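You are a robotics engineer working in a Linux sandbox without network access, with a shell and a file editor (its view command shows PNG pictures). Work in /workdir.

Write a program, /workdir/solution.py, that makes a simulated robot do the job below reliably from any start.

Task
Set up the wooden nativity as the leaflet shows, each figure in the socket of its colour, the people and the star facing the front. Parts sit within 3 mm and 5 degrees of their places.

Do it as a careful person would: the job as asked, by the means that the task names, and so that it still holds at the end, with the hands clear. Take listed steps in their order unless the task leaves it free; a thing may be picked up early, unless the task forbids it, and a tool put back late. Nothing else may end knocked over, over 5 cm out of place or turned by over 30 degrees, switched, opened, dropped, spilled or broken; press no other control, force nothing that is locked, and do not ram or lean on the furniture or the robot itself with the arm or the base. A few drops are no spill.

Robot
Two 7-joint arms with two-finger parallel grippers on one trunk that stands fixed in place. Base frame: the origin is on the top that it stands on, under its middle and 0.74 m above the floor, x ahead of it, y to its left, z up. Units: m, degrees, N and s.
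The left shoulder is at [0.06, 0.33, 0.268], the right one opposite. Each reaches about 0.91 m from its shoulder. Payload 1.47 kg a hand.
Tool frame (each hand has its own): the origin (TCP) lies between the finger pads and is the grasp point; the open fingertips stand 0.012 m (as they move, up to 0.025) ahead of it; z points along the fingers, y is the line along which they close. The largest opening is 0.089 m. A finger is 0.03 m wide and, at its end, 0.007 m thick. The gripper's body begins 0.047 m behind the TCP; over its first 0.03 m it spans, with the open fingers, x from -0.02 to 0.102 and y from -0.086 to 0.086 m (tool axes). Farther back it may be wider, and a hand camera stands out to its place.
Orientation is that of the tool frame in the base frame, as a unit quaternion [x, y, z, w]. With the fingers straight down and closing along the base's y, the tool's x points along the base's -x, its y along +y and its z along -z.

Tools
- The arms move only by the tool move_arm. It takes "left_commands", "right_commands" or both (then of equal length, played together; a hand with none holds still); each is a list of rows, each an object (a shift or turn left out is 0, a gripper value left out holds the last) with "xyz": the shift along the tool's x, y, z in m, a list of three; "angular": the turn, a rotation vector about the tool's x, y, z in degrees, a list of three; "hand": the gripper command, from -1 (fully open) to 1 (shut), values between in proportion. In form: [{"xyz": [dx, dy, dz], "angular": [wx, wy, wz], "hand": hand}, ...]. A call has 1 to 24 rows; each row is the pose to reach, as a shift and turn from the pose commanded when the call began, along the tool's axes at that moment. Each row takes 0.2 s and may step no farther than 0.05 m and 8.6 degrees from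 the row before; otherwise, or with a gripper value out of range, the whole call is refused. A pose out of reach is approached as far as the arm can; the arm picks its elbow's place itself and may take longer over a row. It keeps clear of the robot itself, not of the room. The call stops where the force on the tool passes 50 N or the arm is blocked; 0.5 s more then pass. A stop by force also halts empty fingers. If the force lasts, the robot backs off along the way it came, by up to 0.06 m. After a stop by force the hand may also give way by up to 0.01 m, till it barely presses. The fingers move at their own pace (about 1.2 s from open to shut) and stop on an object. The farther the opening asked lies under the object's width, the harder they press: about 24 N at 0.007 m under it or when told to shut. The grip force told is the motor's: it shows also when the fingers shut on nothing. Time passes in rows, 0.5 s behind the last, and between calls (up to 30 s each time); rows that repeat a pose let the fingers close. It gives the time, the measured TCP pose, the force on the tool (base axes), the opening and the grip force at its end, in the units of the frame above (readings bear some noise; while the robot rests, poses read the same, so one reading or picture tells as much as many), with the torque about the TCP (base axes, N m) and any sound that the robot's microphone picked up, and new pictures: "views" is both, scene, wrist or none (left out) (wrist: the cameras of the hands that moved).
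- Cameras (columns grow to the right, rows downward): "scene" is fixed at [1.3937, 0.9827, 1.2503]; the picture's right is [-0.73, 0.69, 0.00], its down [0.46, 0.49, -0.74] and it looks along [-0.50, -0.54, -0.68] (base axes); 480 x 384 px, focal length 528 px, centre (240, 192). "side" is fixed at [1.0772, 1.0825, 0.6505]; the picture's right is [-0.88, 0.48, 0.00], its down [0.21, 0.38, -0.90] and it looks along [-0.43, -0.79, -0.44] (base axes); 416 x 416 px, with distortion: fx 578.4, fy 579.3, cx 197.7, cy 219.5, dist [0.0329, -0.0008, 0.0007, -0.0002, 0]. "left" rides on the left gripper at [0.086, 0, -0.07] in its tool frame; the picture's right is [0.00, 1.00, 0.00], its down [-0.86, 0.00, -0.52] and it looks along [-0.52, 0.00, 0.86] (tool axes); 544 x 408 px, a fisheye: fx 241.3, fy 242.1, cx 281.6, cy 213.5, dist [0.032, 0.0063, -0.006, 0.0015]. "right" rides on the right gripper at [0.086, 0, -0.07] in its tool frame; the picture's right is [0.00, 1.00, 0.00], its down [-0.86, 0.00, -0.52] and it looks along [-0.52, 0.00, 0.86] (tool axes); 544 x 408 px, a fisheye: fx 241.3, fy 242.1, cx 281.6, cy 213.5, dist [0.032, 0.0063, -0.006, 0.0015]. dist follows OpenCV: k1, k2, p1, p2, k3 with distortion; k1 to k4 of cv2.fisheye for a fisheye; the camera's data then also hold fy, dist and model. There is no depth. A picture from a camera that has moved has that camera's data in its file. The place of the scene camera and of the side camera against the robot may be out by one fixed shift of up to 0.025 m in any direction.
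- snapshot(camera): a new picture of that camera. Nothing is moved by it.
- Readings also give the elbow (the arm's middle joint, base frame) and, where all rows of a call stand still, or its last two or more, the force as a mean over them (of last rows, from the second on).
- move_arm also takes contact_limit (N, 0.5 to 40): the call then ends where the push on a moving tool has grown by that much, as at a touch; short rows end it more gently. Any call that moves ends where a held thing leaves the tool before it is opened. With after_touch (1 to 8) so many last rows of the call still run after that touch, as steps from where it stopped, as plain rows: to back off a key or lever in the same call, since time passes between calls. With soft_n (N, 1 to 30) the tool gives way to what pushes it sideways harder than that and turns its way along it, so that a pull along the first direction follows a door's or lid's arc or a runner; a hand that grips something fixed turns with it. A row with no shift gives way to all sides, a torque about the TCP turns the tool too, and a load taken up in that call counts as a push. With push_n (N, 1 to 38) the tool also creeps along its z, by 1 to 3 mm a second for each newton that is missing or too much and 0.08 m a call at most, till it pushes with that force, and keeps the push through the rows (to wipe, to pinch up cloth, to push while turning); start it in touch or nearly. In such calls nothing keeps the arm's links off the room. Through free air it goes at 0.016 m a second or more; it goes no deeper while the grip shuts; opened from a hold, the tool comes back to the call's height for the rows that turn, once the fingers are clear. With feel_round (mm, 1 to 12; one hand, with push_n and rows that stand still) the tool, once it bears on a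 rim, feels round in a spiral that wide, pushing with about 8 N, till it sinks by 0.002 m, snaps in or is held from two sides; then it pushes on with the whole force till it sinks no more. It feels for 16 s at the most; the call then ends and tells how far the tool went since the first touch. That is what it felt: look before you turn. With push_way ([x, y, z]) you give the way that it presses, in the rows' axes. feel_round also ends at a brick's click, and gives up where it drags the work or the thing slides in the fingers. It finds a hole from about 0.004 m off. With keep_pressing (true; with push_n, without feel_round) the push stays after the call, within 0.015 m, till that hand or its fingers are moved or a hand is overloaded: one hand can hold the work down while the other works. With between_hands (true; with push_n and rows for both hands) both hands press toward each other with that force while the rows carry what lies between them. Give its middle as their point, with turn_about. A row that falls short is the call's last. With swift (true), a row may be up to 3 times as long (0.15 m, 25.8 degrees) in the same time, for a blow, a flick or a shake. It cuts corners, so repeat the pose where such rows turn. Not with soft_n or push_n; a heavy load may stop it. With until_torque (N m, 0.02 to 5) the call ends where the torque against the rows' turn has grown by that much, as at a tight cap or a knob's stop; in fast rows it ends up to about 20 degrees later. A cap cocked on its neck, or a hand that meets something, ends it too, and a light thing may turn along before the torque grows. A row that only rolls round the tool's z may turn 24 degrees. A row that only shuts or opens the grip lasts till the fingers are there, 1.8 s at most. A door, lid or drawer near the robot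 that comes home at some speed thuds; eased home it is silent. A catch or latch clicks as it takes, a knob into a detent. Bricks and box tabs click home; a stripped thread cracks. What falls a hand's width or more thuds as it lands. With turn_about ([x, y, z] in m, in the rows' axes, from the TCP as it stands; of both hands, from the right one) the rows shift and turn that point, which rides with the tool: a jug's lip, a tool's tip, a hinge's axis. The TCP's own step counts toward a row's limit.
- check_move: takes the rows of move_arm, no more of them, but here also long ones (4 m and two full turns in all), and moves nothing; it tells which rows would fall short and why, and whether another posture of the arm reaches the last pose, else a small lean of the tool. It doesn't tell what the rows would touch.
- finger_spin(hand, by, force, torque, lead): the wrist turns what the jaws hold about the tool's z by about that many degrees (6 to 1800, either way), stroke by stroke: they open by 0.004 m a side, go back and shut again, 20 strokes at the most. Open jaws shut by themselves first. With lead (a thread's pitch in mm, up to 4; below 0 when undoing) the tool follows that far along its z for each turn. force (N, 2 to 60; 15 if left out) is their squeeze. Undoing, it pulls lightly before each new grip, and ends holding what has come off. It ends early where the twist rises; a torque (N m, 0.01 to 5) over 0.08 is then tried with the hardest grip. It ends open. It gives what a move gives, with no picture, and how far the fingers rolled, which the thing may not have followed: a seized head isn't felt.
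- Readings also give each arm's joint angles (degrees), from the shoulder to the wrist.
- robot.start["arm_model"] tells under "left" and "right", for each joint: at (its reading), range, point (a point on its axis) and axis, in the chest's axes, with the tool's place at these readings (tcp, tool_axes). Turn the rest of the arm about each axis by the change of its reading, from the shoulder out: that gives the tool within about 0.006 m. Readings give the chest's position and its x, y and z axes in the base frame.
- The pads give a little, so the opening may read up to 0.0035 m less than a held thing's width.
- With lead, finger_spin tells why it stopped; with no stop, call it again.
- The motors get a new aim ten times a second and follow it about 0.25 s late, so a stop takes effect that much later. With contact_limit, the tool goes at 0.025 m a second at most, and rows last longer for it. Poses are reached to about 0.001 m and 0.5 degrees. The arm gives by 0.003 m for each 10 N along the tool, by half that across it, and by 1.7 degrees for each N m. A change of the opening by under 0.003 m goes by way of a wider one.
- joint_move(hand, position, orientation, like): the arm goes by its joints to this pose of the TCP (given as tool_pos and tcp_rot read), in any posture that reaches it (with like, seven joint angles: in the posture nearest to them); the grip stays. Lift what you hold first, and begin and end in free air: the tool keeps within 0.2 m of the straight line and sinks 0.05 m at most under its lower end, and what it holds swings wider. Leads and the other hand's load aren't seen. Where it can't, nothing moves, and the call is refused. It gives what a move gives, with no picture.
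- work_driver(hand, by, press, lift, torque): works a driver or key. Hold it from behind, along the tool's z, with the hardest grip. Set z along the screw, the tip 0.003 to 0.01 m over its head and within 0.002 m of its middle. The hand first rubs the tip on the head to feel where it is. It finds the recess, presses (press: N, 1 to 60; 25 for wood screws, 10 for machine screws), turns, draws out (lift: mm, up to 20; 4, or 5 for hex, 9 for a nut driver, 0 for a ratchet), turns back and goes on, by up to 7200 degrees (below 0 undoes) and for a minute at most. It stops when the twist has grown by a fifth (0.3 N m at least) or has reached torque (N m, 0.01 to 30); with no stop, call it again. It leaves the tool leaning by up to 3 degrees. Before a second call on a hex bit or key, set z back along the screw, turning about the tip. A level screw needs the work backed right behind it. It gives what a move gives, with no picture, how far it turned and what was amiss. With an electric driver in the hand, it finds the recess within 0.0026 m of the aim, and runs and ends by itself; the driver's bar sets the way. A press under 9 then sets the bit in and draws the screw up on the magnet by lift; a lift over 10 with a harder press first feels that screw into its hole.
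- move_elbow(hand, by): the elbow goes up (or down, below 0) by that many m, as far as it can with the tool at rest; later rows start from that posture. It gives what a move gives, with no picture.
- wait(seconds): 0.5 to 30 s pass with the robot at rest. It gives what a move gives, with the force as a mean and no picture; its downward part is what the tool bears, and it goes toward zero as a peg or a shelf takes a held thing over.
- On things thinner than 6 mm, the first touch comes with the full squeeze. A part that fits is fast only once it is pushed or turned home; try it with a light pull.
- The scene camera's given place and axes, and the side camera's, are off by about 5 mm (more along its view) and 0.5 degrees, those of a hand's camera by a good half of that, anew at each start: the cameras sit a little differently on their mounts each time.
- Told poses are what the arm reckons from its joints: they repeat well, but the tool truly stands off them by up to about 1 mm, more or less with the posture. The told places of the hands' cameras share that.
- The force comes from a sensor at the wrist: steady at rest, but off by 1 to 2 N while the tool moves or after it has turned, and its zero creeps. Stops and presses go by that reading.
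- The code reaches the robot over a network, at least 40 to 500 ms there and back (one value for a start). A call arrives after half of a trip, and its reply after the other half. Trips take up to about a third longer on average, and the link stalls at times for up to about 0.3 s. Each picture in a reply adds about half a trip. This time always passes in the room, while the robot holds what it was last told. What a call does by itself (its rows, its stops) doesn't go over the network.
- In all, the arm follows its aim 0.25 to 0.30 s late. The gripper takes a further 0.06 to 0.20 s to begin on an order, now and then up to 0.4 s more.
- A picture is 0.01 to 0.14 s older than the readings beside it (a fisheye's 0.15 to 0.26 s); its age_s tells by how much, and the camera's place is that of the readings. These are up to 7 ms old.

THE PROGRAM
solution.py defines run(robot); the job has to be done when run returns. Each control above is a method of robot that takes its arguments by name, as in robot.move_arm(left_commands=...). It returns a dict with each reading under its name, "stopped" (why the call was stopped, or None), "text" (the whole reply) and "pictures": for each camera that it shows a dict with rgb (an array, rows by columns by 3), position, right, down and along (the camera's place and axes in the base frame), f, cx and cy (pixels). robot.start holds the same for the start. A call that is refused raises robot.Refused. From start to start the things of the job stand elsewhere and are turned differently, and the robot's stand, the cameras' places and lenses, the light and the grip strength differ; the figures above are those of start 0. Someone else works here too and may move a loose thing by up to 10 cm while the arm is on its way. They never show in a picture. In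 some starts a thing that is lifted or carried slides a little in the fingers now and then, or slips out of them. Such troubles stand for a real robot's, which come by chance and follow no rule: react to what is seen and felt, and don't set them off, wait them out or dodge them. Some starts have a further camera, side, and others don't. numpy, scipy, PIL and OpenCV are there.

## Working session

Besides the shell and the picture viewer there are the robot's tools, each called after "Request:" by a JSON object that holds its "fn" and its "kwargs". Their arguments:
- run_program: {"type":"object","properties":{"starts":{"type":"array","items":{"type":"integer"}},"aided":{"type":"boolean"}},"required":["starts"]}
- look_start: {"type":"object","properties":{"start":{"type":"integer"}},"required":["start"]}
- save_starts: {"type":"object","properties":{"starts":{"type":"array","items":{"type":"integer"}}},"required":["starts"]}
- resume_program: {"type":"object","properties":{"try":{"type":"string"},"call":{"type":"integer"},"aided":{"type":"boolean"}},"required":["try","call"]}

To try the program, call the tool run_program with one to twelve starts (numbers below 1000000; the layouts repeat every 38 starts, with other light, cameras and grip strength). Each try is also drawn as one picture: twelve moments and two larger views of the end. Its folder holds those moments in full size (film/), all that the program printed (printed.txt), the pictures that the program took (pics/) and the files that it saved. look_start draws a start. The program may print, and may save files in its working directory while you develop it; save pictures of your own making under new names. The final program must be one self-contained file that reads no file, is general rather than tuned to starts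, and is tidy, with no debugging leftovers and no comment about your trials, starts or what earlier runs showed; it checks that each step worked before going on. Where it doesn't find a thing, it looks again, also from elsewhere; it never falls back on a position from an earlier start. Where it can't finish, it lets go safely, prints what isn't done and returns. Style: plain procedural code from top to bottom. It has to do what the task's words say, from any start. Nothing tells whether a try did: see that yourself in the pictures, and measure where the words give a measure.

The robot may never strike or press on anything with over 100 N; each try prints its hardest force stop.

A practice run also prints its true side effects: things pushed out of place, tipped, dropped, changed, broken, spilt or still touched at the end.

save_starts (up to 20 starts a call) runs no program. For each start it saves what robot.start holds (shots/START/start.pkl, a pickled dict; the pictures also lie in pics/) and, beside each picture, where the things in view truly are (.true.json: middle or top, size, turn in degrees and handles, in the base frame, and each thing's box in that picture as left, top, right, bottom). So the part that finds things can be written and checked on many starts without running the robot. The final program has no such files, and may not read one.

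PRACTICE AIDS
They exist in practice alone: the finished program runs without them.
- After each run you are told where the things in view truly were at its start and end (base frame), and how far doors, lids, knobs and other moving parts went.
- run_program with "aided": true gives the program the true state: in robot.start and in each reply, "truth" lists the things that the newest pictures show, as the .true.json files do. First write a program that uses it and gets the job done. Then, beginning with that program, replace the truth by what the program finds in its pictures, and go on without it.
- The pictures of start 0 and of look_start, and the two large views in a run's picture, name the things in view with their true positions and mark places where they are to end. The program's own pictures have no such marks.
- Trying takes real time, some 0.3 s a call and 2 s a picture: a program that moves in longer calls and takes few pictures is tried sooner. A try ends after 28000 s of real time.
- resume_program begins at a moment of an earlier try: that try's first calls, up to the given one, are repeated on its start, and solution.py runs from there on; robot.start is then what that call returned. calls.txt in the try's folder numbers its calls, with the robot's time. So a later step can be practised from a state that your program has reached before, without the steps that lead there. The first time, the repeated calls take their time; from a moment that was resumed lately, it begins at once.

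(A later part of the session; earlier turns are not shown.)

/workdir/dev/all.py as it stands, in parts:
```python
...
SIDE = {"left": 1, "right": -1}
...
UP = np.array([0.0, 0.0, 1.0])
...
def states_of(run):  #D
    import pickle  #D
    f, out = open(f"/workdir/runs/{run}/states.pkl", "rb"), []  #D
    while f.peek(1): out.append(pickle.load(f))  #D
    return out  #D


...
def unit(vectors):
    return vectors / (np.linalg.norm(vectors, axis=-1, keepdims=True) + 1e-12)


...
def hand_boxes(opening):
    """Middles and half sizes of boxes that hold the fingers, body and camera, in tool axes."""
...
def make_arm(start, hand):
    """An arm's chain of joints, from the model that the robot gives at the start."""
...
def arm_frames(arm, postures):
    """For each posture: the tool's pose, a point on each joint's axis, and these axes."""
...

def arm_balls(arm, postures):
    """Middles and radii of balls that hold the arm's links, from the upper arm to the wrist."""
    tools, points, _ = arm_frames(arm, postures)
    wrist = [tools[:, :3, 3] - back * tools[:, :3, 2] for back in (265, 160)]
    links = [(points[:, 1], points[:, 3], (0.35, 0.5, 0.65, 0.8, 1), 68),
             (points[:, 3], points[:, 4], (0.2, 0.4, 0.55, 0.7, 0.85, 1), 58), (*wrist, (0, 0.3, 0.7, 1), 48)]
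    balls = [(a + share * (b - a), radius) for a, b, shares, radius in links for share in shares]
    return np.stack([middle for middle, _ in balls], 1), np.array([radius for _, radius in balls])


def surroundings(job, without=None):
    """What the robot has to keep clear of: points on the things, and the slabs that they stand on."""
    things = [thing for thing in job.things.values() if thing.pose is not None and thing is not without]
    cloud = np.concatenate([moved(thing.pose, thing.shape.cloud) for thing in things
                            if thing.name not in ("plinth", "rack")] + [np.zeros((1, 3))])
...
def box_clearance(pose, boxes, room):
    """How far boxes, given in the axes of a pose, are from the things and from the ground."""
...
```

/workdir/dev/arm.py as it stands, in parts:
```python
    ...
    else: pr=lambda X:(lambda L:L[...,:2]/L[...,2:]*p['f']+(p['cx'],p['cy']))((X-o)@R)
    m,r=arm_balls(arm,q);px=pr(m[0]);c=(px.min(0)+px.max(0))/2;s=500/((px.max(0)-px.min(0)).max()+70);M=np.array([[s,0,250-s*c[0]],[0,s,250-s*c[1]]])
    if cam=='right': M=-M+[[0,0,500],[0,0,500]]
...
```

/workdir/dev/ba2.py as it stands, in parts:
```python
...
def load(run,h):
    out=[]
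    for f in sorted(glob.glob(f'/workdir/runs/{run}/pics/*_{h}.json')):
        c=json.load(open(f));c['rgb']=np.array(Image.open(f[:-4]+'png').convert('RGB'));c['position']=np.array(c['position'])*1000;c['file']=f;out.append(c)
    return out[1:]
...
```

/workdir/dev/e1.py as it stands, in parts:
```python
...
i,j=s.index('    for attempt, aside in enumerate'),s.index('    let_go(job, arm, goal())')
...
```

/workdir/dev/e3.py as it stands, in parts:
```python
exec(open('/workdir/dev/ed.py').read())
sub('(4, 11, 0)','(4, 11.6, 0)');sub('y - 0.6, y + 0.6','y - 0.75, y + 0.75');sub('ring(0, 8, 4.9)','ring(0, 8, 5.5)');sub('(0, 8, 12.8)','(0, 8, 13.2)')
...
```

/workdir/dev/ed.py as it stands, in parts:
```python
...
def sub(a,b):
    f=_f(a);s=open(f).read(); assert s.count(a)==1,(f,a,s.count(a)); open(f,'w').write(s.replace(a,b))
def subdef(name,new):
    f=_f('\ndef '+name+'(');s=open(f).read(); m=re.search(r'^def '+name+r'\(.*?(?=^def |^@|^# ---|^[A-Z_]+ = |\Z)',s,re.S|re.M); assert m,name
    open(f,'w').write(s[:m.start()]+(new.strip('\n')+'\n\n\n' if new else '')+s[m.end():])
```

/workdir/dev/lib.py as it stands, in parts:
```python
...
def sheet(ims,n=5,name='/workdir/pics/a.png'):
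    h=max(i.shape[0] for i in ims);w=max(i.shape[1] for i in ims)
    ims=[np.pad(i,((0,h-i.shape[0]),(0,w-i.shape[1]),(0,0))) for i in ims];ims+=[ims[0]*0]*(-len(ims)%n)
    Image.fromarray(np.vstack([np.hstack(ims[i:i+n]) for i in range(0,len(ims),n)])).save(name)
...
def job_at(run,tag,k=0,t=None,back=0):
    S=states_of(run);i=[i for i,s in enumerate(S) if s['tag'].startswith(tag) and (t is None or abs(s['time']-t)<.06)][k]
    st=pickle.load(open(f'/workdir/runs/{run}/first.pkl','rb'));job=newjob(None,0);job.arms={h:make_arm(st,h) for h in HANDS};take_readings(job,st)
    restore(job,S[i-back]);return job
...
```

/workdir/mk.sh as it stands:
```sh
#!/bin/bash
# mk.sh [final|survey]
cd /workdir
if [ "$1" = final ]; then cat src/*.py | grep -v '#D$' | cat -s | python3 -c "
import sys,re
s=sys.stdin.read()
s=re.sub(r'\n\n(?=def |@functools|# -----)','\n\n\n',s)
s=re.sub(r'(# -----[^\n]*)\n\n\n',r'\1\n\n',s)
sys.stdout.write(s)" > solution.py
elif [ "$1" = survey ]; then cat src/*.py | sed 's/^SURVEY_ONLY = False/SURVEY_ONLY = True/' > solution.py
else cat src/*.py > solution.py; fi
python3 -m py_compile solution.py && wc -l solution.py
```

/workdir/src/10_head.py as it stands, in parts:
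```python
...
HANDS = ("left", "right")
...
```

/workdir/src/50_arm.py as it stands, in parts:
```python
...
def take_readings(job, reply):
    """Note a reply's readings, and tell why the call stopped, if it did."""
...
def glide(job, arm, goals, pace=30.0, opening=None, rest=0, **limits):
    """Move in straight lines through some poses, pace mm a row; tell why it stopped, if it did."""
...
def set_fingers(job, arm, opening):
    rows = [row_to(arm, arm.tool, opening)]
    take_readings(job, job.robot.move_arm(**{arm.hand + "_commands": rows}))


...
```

View /workdir/pics/a.png

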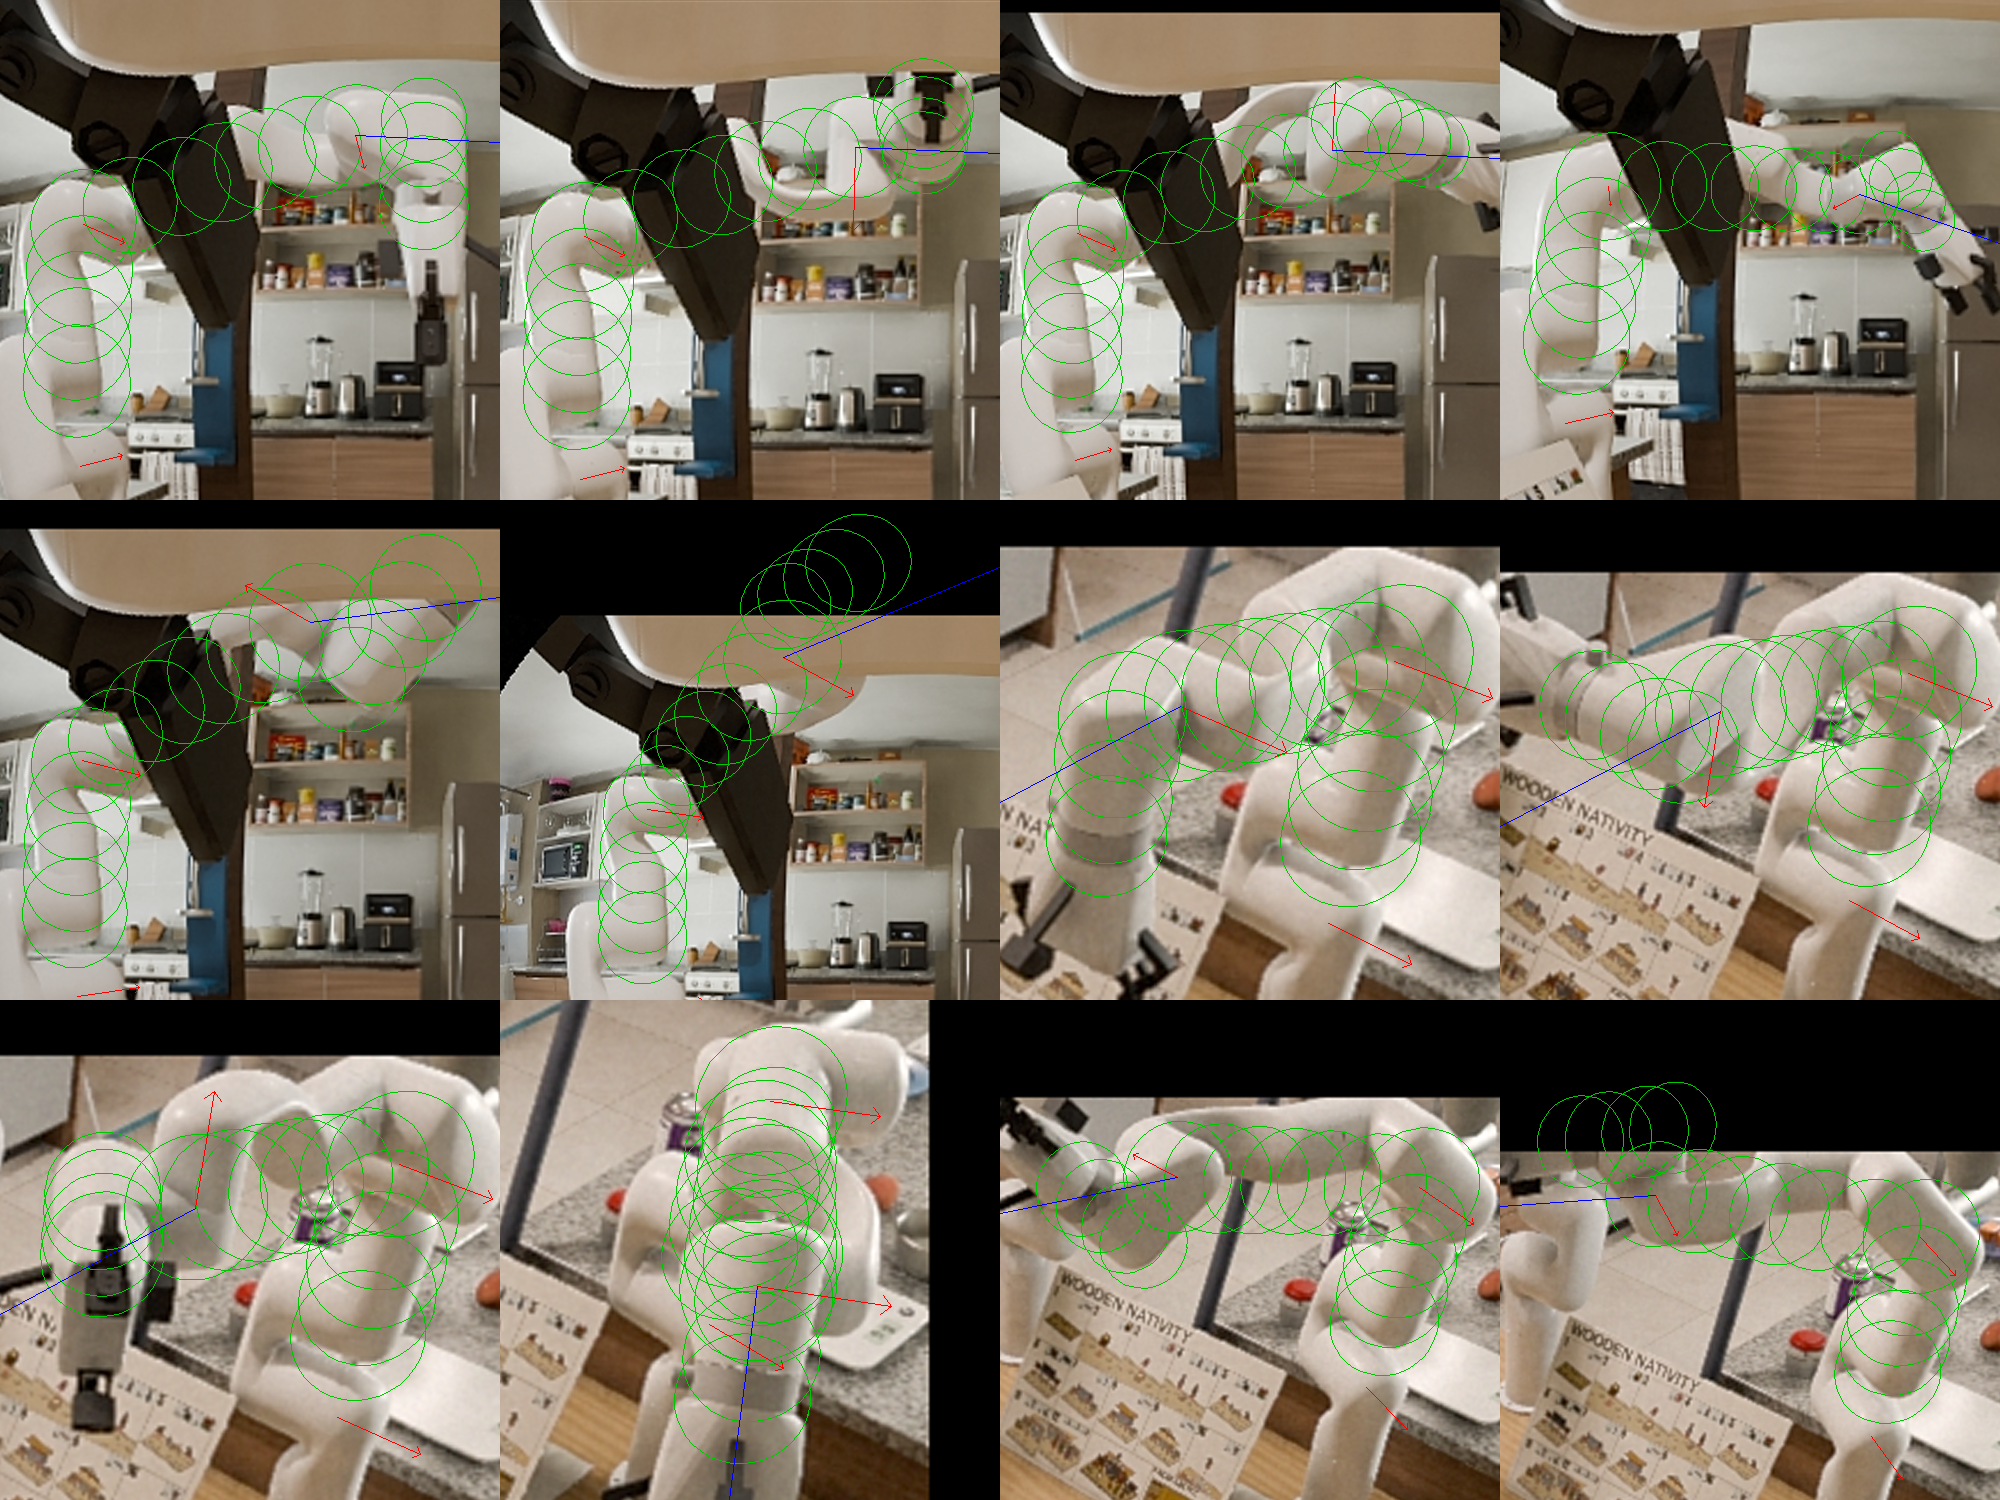

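```bash
cd /workdir && cat dev/ed.py && python3 - <<'EOF'
exec(open('/workdir/dev/ed.py').read())
subdef('50_arm','arm_balls','''def arm_balls(arm, postures):
    """Middles and radii of balls that hold the arm's links, which bulge out to one side of each hinge."""
    tools, points, axes = arm_frames(arm, postures)
    shoulder, elbow, wrist = points[:, 1], points[:, 3], points[:, 4]
    back = axes[:, 4] * np.sign(arm.axes[4] @ (arm.points[3] - arm.points[4]))
    links = [(shoulder, elbow, axes[:, 1], [(0.2, -70, 55), (0.4, -45, 60), (0.5, 0, 68), (0.65, 0, 68), (0.8, 0, 68)]),
             (elbow, wrist + 270 * back, axes[:, 3], [(-0.2, 0, 72), (0, 68, 56), (0.5, 58, 54), (0.9, 25, 54)]),
             (wrist, wrist + 270 * back, axes[:, 5], [(0.85, 0, 52), (0.65, 0, 48), (0.5, 15, 50), (0.33, 45, 48),
                                                      (0.17, 55, 46), (0, 50, 50), (0, -5, 56)]),
             (tools[:, :3, 3], tools[:, :3, 3] - 265 * tools[:, :3, 2], 0, [(0.6, 0, 48), (0.75, 0, 48), (0.9, 0, 50), (1, 0, 50)])]
    balls = [(start + share * (end - start) + aside * hinge, radius)
             for start, end, hinge, row in links for share, aside, radius in row]
    return np.stack([middle for middle, _ in balls], 1), np.array([radius for _, radius in balls])
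''')
EOF
cat >> dev/arm.py <<'EOF'
for s in (0,3,5,9,12,20):
    st=pickle.load(open(f'/workdir/shots/{s}/start.pkl','rb'));p=st['pictures']['scene']
    im=cv2.resize((255*(np.array(p['rgb'])/255)**.8).astype('u1')[:250,:],None,fx=2,fy=2);R=np.c_[p['right'],p['down'],p['along']];o=np.array(p['position'])*1000
    pr=lambda X:(lambda L:L[...,:2]/L[...,2:]*p['f']+(p['cx'],p['cy']))((X-o)@R)
    arm=make_arm(st,'right');m,r=arm_balls(arm,arm.zero)
    for mm,rr in zip(m[0],r):
        d=unit(mm-o);a=unit(np.cross(d,UP));b=np.cross(d,a);t=np.linspace(0,6.3,40)[:,None]
        cv2.polylines(im,[(2*pr(mm+rr*(a*np.cos(t)+b*np.sin(t)))).astype(np.int32)],1,(0,200,0),1)
    c=int(np.clip(2*pr(m[0])[:,0].mean()-250,0,460));ims.append(im[:,c:c+500])
sheet(ims,4)
EOF
timeout 100 python3 dev/arm.py scene
```

```text
import re,glob
def _f(pat):
    fs=[f for f in glob.glob('/workdir/src/*.py') if pat in open(f).read()]; assert len(fs)==1,(pat,fs); return fs[0]
def sub(a,b):
    f=_f(a);s=open(f).read(); assert s.count(a)==1,(f,a,s.count(a)); open(f,'w').write(s.replace(a,b))
def subdef(name,new):
    f=_f('\ndef '+name+'(');s=open(f).read(); m=re.search(r'^def '+name+r'\(.*?(?=^def |^@|^# ---|^[A-Z_]+ = |\Z)',s,re.S|re.M); assert m,name
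    open(f,'w').write(s[:m.start()]+(new.strip('\n')+'\n\n\n' if new else '')+s[m.end():])Traceback (most recent call last):
  File "<stdin>", line 2, in <module>
TypeError: subdef() takes 2 positional arguments but 3 were given
```

View /workdir/pics/a.png

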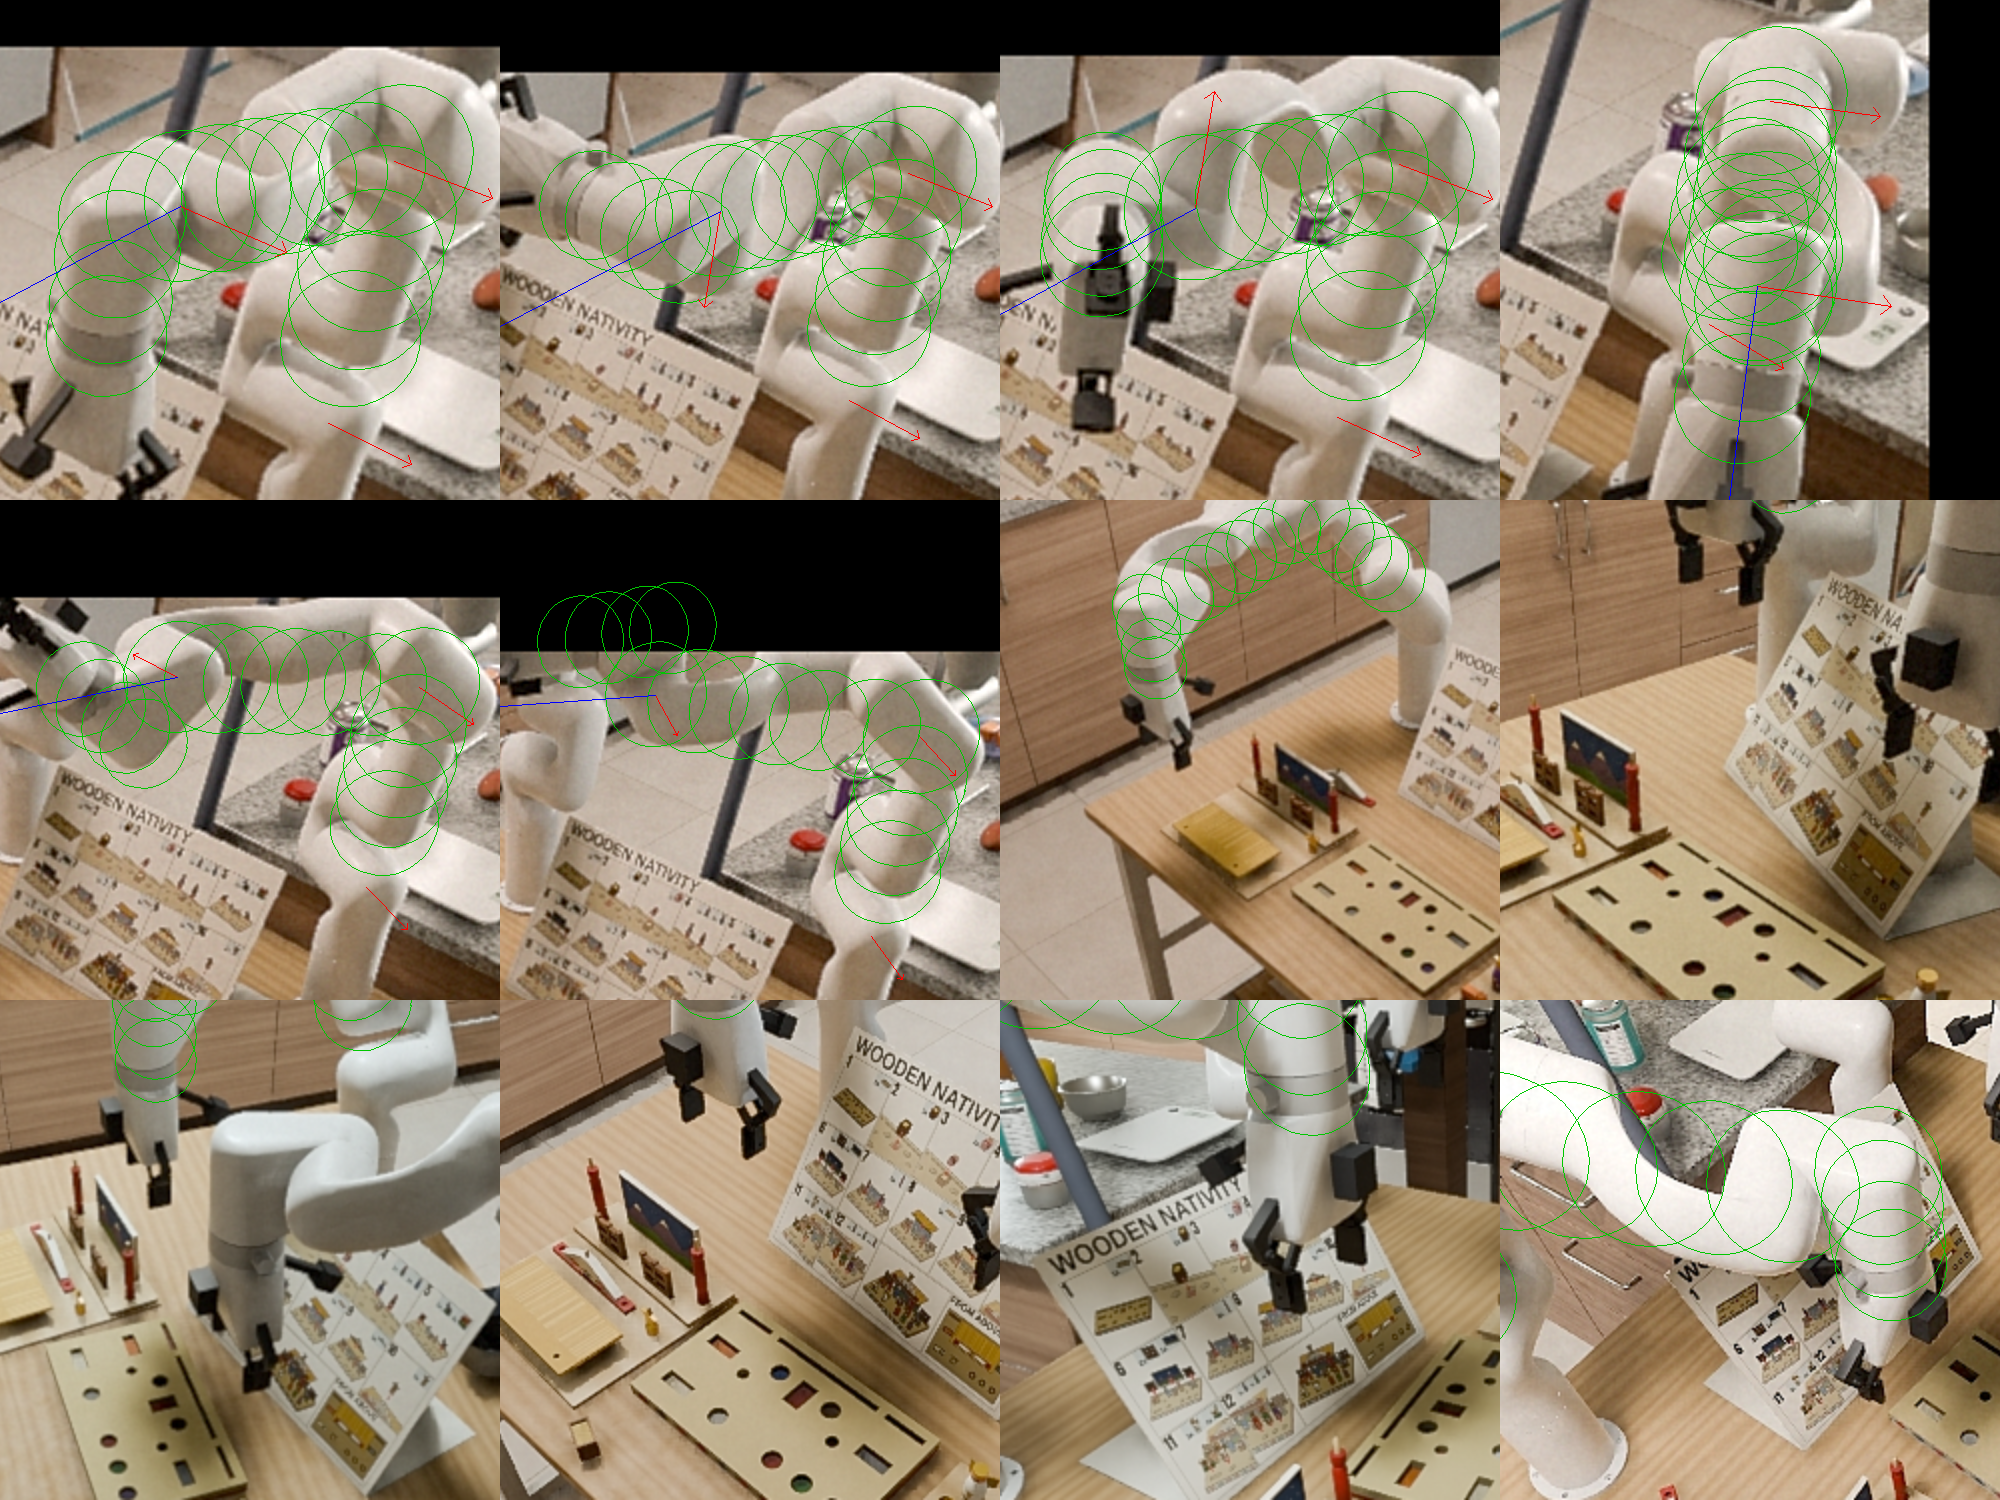

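```bash
cd /workdir && python3 - <<'EOF'
exec(open('/workdir/dev/ed.py').read())
subdef('arm_balls','''def arm_balls(arm, postures):
    """Middles and radii of balls that hold the arm's links, which bulge out to one side of each hinge."""
    tools, points, axes = arm_frames(arm, postures)
    shoulder, elbow, wrist, tcp = points[:, 1], points[:, 3], points[:, 4], tools[:, :3, 3]
    bend = wrist + 270 * axes[:, 4] * np.sign(arm.axes[4] @ (arm.points[3] - arm.points[4]))
    links = [(shoulder, elbow, axes[:, 1], [(0.2, -70, 55), (0.4, -45, 60), (0.5, 0, 68), (0.65, 0, 68), (0.8, 0, 68)]),
             (elbow, bend, axes[:, 3], [(-0.2, 0, 72), (0, 68, 56), (0.5, 58, 54), (0.9, 25, 54)]),
             (wrist, bend, axes[:, 5], [(0.85, 0, 52), (0.65, 0, 48), (0.5, 15, 50), (0.33, 45, 48),
                                        (0.17, 55, 46), (0, 50, 50), (0, -5, 56)]),
             (tcp, tcp - 265 * tools[:, :3, 2], 0, [(0.6, 0, 48), (0.75, 0, 48), (0.9, 0, 50), (1, 0, 50)])]
    balls = [(start + share * (end - start) + aside * hinge, radius)
             for start, end, hinge, row in links for share, aside, radius in row]
    return np.stack([middle for middle, _ in balls], 1), np.array([radius for _, radius in balls])
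''')
EOF
sed -i 's/for s in (0,3,5,9,12,20)/for s in (0,20)/' dev/arm.py; timeout 100 python3 dev/arm.py scene; python3 -c "
import pickle,numpy as np
st=pickle.load(open('/workdir/shots/0/start.pkl','rb'))
for h in ('left','right'): print(np.round(st['arm_model'][h]['axis'],2).tolist(),st['arm_model'][h]['at'])"
```

```text
[[0.0, 0.0, -1.0], [0.98, 0.18, 0.0], [0.13, -0.68, -0.72], [0.42, 0.7, -0.58], [-0.81, 0.57, 0.1], [0.57, 0.82, 0.0], [0.0, -0.0, 1.0]] [79.55, -43.68, -57.26, 124.02, -35.72, 84.58, -144.84]
[[0.0, 0.0, 1.0], [0.65, 0.76, 0.0], [0.5, -0.43, 0.75], [-0.17, 0.81, 0.57], [0.92, 0.34, -0.2], [-0.34, 0.94, -0.0], [-0.0, -0.0, -1.0]] [-40.44, 41.14, 59.7, 80.61, -35.49, 78.2, -159.9]
```

View /workdir/pics/a.png

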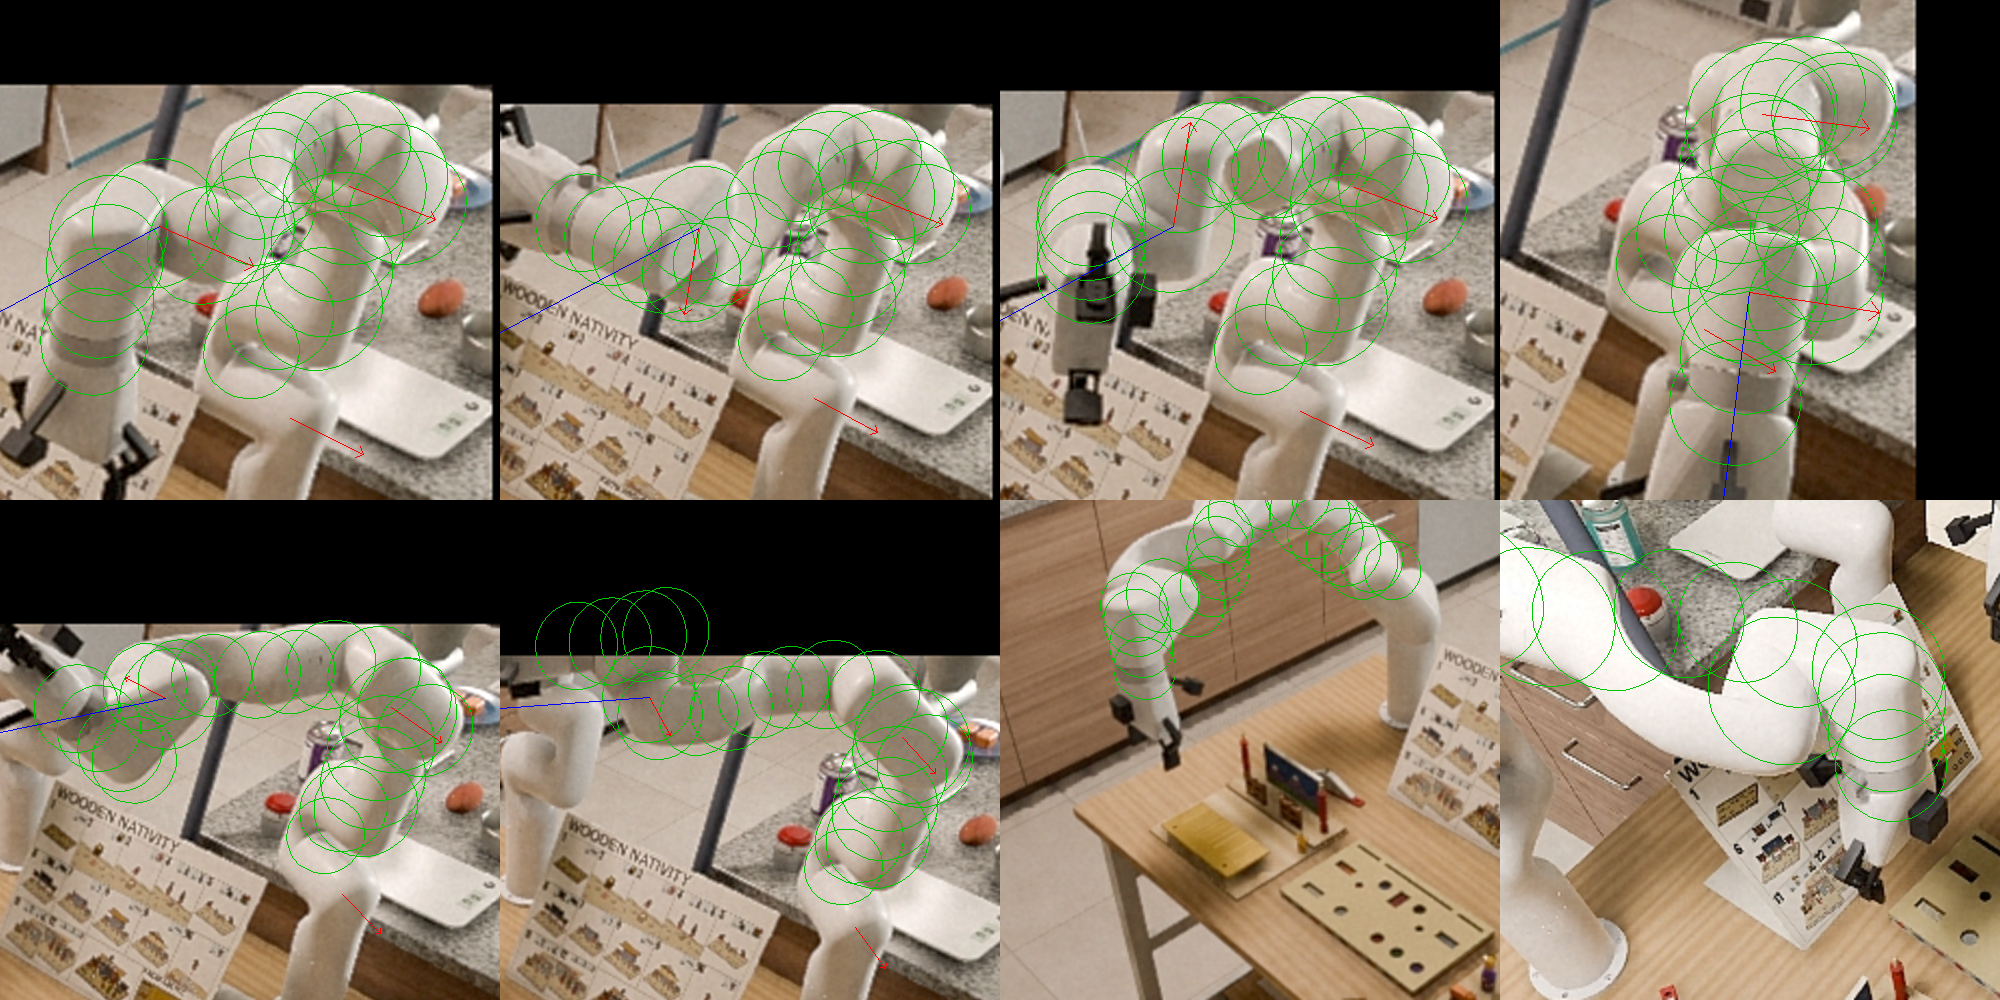

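```bash
cd /workdir && python3 - <<'EOF'
exec(open('/workdir/dev/ed.py').read())
sub("+ aside * hinge, radius)","+ aside * SIDE[arm.hand] * hinge, radius)")
EOF
timeout 100 python3 - <<'EOF'
exec(open('/workdir/dev/lib.py').read())
run='017_start59'
S=[s for s in states_of(run) if 1266<s['time']<1293];job=job_at(run,'travel right',t=1270.7);arm=job.arms['right'];room=surroundings(job,job.things['llama'])
qs=[]
for s in S:
    q=s['arms']['right']['joints']
    if not qs or abs(q-qs[-1][1]).max()>.1: qs.append((s['time'],q))
for (t0,a),(t1,b) in zip(qs,qs[1:]):
    print(t0,t1,b.round())
    for q in np.linspace(a,b,7):
        m,r=arm_balls(arm,q);d,i=room.tree.query(m[0]);d=d-r;T=arm_frames(arm,q)[0][0];k=d[5:].argmin()+5
        print('    ',T[:3,3].round(),k,d[k].round(),room.cloud[i[k]].round(),d[:5].min().round(),np.round(box_clearance(T,hand_boxes(20),room)))
EOF
```

```text
1266.7 1275.7 [ -5.  62.  56.  80. -64.  38.  21.]
     [ 370. -470.  290.] 5 278.0 [ 178. -233.  270.] 66.0 [ 30. 265.]
     [ 457. -451.  269.] 5 259.0 [ 178. -233.  270.] 59.0 [ 30. 221.]
     [ 548. -387.  234.] 5 236.0 [ 178. -233.  270.] 51.0 [ 30. 197.]
     [ 621. -282.  189.] 5 209.0 [ 178. -233.  270.] 40.0 [ 30. 151.]
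     [ 663. -151.  148.] 16 132.0 [506. -34. 196.] 29.0 [ 30. 117.]
     [674. -19. 121.] 16 87.0 [506. -34. 196.] 19.0 [30. 90.]
     [669.  94. 109.] 15 49.0 [506. -34. 196.] 2.0 [30. 80.]
1275.7 1282.5 [ -2.  66.  50.  80. -68.  31.  23.]
     [669.  94. 109.] 15 49.0 [506. -34. 196.] 2.0 [30. 80.]
     [670.  94.  99.] 15 40.0 [506. -34. 196.] 0.0 [30. 70.]
     [670.  95.  88.] 15 32.0 [506. -34. 196.] -2.0 [30. 59.]
     [669.  95.  78.] 15 23.0 [506. -34. 196.] -3.0 [30. 48.]
     [669.  95.  67.] 15 16.0 [506. -34. 196.] -5.0 [30. 38.]
     [668.  95.  56.] 15 9.0 [506. -34. 196.] -6.0 [30. 27.]
     [666.  95.  45.] 15 3.0 [506. -34. 196.] -8.0 [30. 16.]
1282.5 1285.6 [ -5.  61.  56.  81. -64.  38.  21.]
     [666.  95.  45.] 15 3.0 [506. -34. 196.] -8.0 [30. 16.]
     [667.  95.  56.] 15 9.0 [506. -34. 196.] -6.0 [30. 27.]
     [668.  95.  67.] 15 16.0 [506. -34. 196.] -5.0 [30. 38.]
     [668.  95.  78.] 15 23.0 [506. -34. 196.] -3.0 [30. 49.]
     [668.  95.  89.] 15 32.0 [506. -34. 196.] -1.0 [30. 60.]
     [668.  95. 100.] 15 40.0 [506. -34. 196.] 1.0 [30. 71.]
     [667.  95. 111.] 15 49.0 [506. -34. 196.] 2.0 [30. 82.]
1285.6 1287.4 [ -3.  50.  55.  78. -47.  43.  12.]
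     [667.  95. 111.] 15 49.0 [506. -34. 196.] 2.0 [30. 82.]
     [669.  94. 127.] 15 64.0 [506. -34. 196.] 5.0 [30. 98.]
     [670.  93. 143.] 15 78.0 [506. -34. 196.] 7.0 [ 30. 114.]
     [671.  93. 159.] 15 93.0 [506. -34. 196.] 10.0 [ 30. 130.]
     [670.  93. 176.] 15 108.0 [502. -35. 198.] 12.0 [ 30. 147.]
     [669.  93. 193.] 15 123.0 [502. -35. 198.] 15.0 [ 30. 164.]
     [667.  94. 210.] 5 133.0 [ 178. -233.  270.] 18.0 [ 30. 181.]
1287.4 1291.0 [   6.   11.    2.  111.   35.   59. -101.]
     [667.  94. 210.] 5 133.0 [ 178. -233.  270.] 18.0 [ 30. 181.]
     [644.  54. 177.] 16 122.0 [506. -34. 196.] 27.0 [ 30. 148.]
     [624.   6. 158.] 16 104.0 [506. -34. 196.] 34.0 [ 30. 110.]
     [606. -43. 153.] 16 104.0 [506. -34. 196.] 41.0 [ 30. 106.]
     [590. -89. 161.] 16 127.0 [506. -34. 196.] 49.0 [ 30. 113.]
     [ 576. -127.  180.] 16 163.0 [502. -50. 187.] 57.0 [ 30. 131.]
     [ 567. -160.  210.] 16 209.0 [502. -50. 187.] 65.0 [ 30. 161.]
1291.0 1292.2 [   6.   18.    4.  116.   40.   48. -109.]
     [ 567. -160.  210.] 16 209.0 [502. -50. 187.] 65.0 [ 30. 161.]
     [ 568. -159.  194.] 16 199.0 [502. -50. 187.] 64.0 [ 30. 145.]
     [ 569. -159.  179.] 16 188.0 [ 515. -135.  111.] 62.0 [ 30. 130.]
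     [ 569. -159.  163.] 16 175.0 [ 515. -135.  111.] 61.0 [ 30. 115.]
     [ 569. -159.  148.] 16 162.0 [ 515. -135.  111.] 59.0 [30. 99.]
     [ 568. -159.  132.] 16 149.0 [ 515. -135.  111.] 58.0 [30. 84.]
     [ 567. -160.  117.] 16 137.0 [ 515. -135.  111.] 57.0 [28. 68.]
```

```bash
cd /workdir && cat rs.py; head -5 runs/017_start59/calls.txt; ls runs/017_start59; cat src/10_head.py src/20_shapes.py src/25_hand.py src/30_vision.py src/40_find.py src/50_arm.py > solution.py && cat >> solution.py <<'EOF'
def note(*a): pass
def run(robot):
    import pickle
    first=pickle.load(open('/workdir/runs/017_start59/first.pkl','rb'))
    job=Record(robot=robot,arms={h:make_arm(first,h) for h in HANDS});take_readings(job,robot.start)
    S={round(s['time'],1):s['arms']['right'] for s in states_of('017_start59')}
    arm=job.arms['right']
    def snap():
        robot.snapshot(camera='scene');print(job.time,arm.joints,arm.tool[:3,3])
    def go(t,q):
        T=S[t]['tool'];r=robot.joint_move(hand='right',position=(T[:3,3]/1000).tolist(),like=q,orientation=Rotation.from_matrix(T[:3,:3]).as_quat().tolist());take_readings(job,r);print(r['text'][:200].replace('\n',' '));snap()
    snap()
    go(1275.7,[-6,63,59,80,-68,39,22])
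    set_fingers(job,arm,23);glide(job,arm,[S[1282.5]['tool']],5);set_fingers(job,arm,0);snap()
    glide(job,arm,[S[1285.6]['tool']],10);snap()
    go(1287.4,[-4,51,56,78,-49,44,13])
    go(1291.0,[8,10,0,112,35,59,-101])
    go(1292.2,[9,18,0,116,41,48,-110])
EOF
```

```text
#!/usr/bin/env python3
# rs.py RUN "===== part 0" [only,names]: builds solution.py to resume there, prints the call number
import sys,pickle,subprocess,re
run,tag=sys.argv[1:3]
f=open(f'/workdir/runs/{run}/states.pkl','rb');S=[]
while f.peek(1):S.append(pickle.load(f))
i=next(i for i,s in enumerate(S) if s['tag']=='===== '+tag)
calls=[(int(l.split()[0]),float(l.split()[1])) for l in open(f'/workdir/runs/{run}/calls.txt') if l.split()[0].isdigit() and 'snapshot' not in l]
n=[c for c,t in calls if t<=S[i]['time']+.06][-1]
subprocess.run('/workdir/mk.sh');s=open('/workdir/solution.py').read()
names=re.findall(r'^    \("([a-z ]+)", "',s,re.M);name=tag.rsplit(' ',1)[0]
only=sys.argv[3].split(',') if len(sys.argv)>3 else names[names.index(name):]
s=s.replace('\nRESUME = None',f'\nRESUME = {(run,i)}').replace('\nONLY = None',f'\nONLY = {only}')
open('/workdir/solution.py','w').write(s);print('call',n)
1 4.0 s joint_move
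2 4.3 s snapshot
3 6.3 s joint_move
4 6.6 s snapshot
5 11.6 s joint_move
calls.txt
film
film.png
first.pkl
log.txt
pics
printed.txt
solution.py
states.pkl
survey.pkl
```

Request:
{"fn": "resume_program", "kwargs": {"try": "017_start59", "call": 602}}

```text
start 59: the program ran to its end; ended at 1307 s after 15 calls; force stops 0; side effects: wj llama is still touched; picture: runs/019_start59/film.png
truly, at the start (base frame, m): nativity plinth middle [0.513, -0.035, 0.01], turned 90.0 degrees; painted back wall middle [0.423, -0.359, 0.057], turned 84.0 degrees; little fence middle [0.468, -0.414, 0.036], turned 84.0 degrees; stable post middle [0.437, -0.471, 0.066], turned 84.0 degrees; little fence middle [0.478, -0.314, 0.036], turned 84.0 degrees; stable post middle [0.458, -0.252, 0.066], turned 84.0 degrees; straw roof middle [0.609, -0.377, 0.031], turned 84.0 degrees; flowered gable middle [0.52, -0.399, 0.035], turned 84.0 degrees; gilt star middle [0.532, -0.269, 0.03], turned 84.0 degrees; mother figure middle [0.513, 0.27, 0.042], turned 90.0 degrees; father figure middle [0.441, 0.344, 0.042], turned 160.0 degrees; angel figure middle [0.452, 0.195, 0.042], turned 90.0 degrees; red king figure middle [0.497, 0.36, 0.042], turned -97.0 degrees; green king figure middle [0.453, 0.27, 0.042], turned 90.0 degrees; purple king figure middle [0.513, 0.195, 0.042], turned 90.0 degrees; llama figure middle [0.573, 0.347, 0.044], turned 90.0 degrees
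truly, at the end (base frame, m): nativity plinth middle [0.504, -0.066, 0.01], turned 88.0 degrees; painted back wall middle [0.427, -0.063, 0.057], turned 88.0 degrees; little fence middle [0.432, 0.058, 0.036], turned 88.0 degrees; stable post middle [0.494, 0.005, 0.066], turned 78.0 degrees; little fence middle [0.422, -0.183, 0.036], turned 88.0 degrees; stable post middle [0.479, -0.148, 0.068], turned 100.0 degrees; straw roof middle [0.45, -0.079, 0.117], turned 76.0 degrees; flowered gable middle [0.528, -0.218, 0.028], turned 67.0 degrees; gilt star middle [0.481, -0.261, 0.025], turned 73.0 degrees; mother figure middle [0.462, -0.105, 0.042], turned 91.0 degrees; father figure middle [0.466, -0.024, 0.042], turned 89.0 degrees; angel figure middle [0.452, 0.195, 0.042], turned 90.0 degrees; red king figure middle [0.497, 0.36, 0.042], turned -97.0 degrees; green king figure middle [0.453, 0.27, 0.042], turned 90.0 degrees; purple king figure middle [0.513, 0.195, 0.042], turned 90.0 degrees; llama figure middle [0.567, -0.151, 0.108], turned 90.0 degrees
1284.3 [-24.  -27.2  -0.2 132.5  -0.2  74.6   0.8] [ 369.9 -469.7  290.2]
time: 1287.9 left_tool_pos: [0.3702, 0.4696, 0.2906] left_tcp_rot: [0.976, 0.217, 0.002, 0.001] left_wrist_force: [0.0, 0.0, -0.2] left_torque: [0.0, 0.01, 0.0] left_grip_width: 0.0229 left_finger_for
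1287.9 [ -4.6  61.5  56.4  80.2 -63.9  38.2  20.7] [669.   94.7 109.5]
1295.4 [ -2.1  66.2  50.8  79.7 -67.7  31.4  23. ] [666.8  95.8  45.5]
1298.1 [ -4.9  60.8  55.9  81.4 -63.7  36.9  21.1] [666.8  94.  109.8]
time: 1300.0 left_tool_pos: [0.3703, 0.4695, 0.2906] left_tcp_rot: [0.976, 0.217, 0.002, 0.001] left_wrist_force: [-0.1, 0.0, -0.3] left_torque: [0.0, -0.02, -0.01] left_grip_width: 0.0229 left_finger
1300.0 [ -2.9  49.7  54.9  78.4 -47.3  43.5  12.5] [667.5  93.8 209.6]
time: 1304.1 left_tool_pos: [0.3704, 0.4694, 0.2906] left_tcp_rot: [0.976, 0.217, 0.002, 0.001] left_wrist_force: [0.0, 0.0, -0.4] left_torque: [0.01, 0.0, 0.0] left_grip_width: 0.0229 left_finger_for
1304.1 [   8.3   10.6   -0.6  111.3   35.5   59.1 -101.1] [ 567.5 -160.   210. ]
time: 1305.9 left_tool_pos: [0.3702, 0.4695, 0.2906] left_tcp_rot: [0.976, 0.217, 0.002, 0.001] left_wrist_force: [-0.1, -0.1, -0.3] left_torque: [0.02, -0.02, 0.0] left_grip_width: 0.0229 left_finger
1305.9 [   7.8   18.5    1.3  116.1   40.9   48.3 -109.5] [ 567.  -160.   117.9]
```

```bash
cd /workdir && ./mk.sh; ls runs/019_start59/pics runs/019_start59/film | head -50 | tr '\n' ' '; timeout 100 python3 - <<'EOF'
exec(open('/workdir/dev/lib.py').read())
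fs=sorted(glob.glob('/workdir/runs/019_start59/pics/*scene.png'))[-7:]
sheet([np.array(Image.open(f).convert('RGB')) for f in fs],4)
EOF
```

```text
1995 solution.py
runs/019_start59/film: 00_0s.png 01_47s.png 02_113s.png 03_188s.png 04_281s.png 05_447s.png 06_621s.png 07_904s.png 08_1062s.png 09_1285s.png 10_1298s.png 11_1307s.png  runs/019_start59/pics: 659_scene.json 659_scene.png 661_scene.json 661_scene.png 665_scene.json 665_scene.png 667_scene.json 667_scene.png 669_scene.json 669_scene.png 671_scene.json 671_scene.png 673_scene.json 673_scene.png 
```

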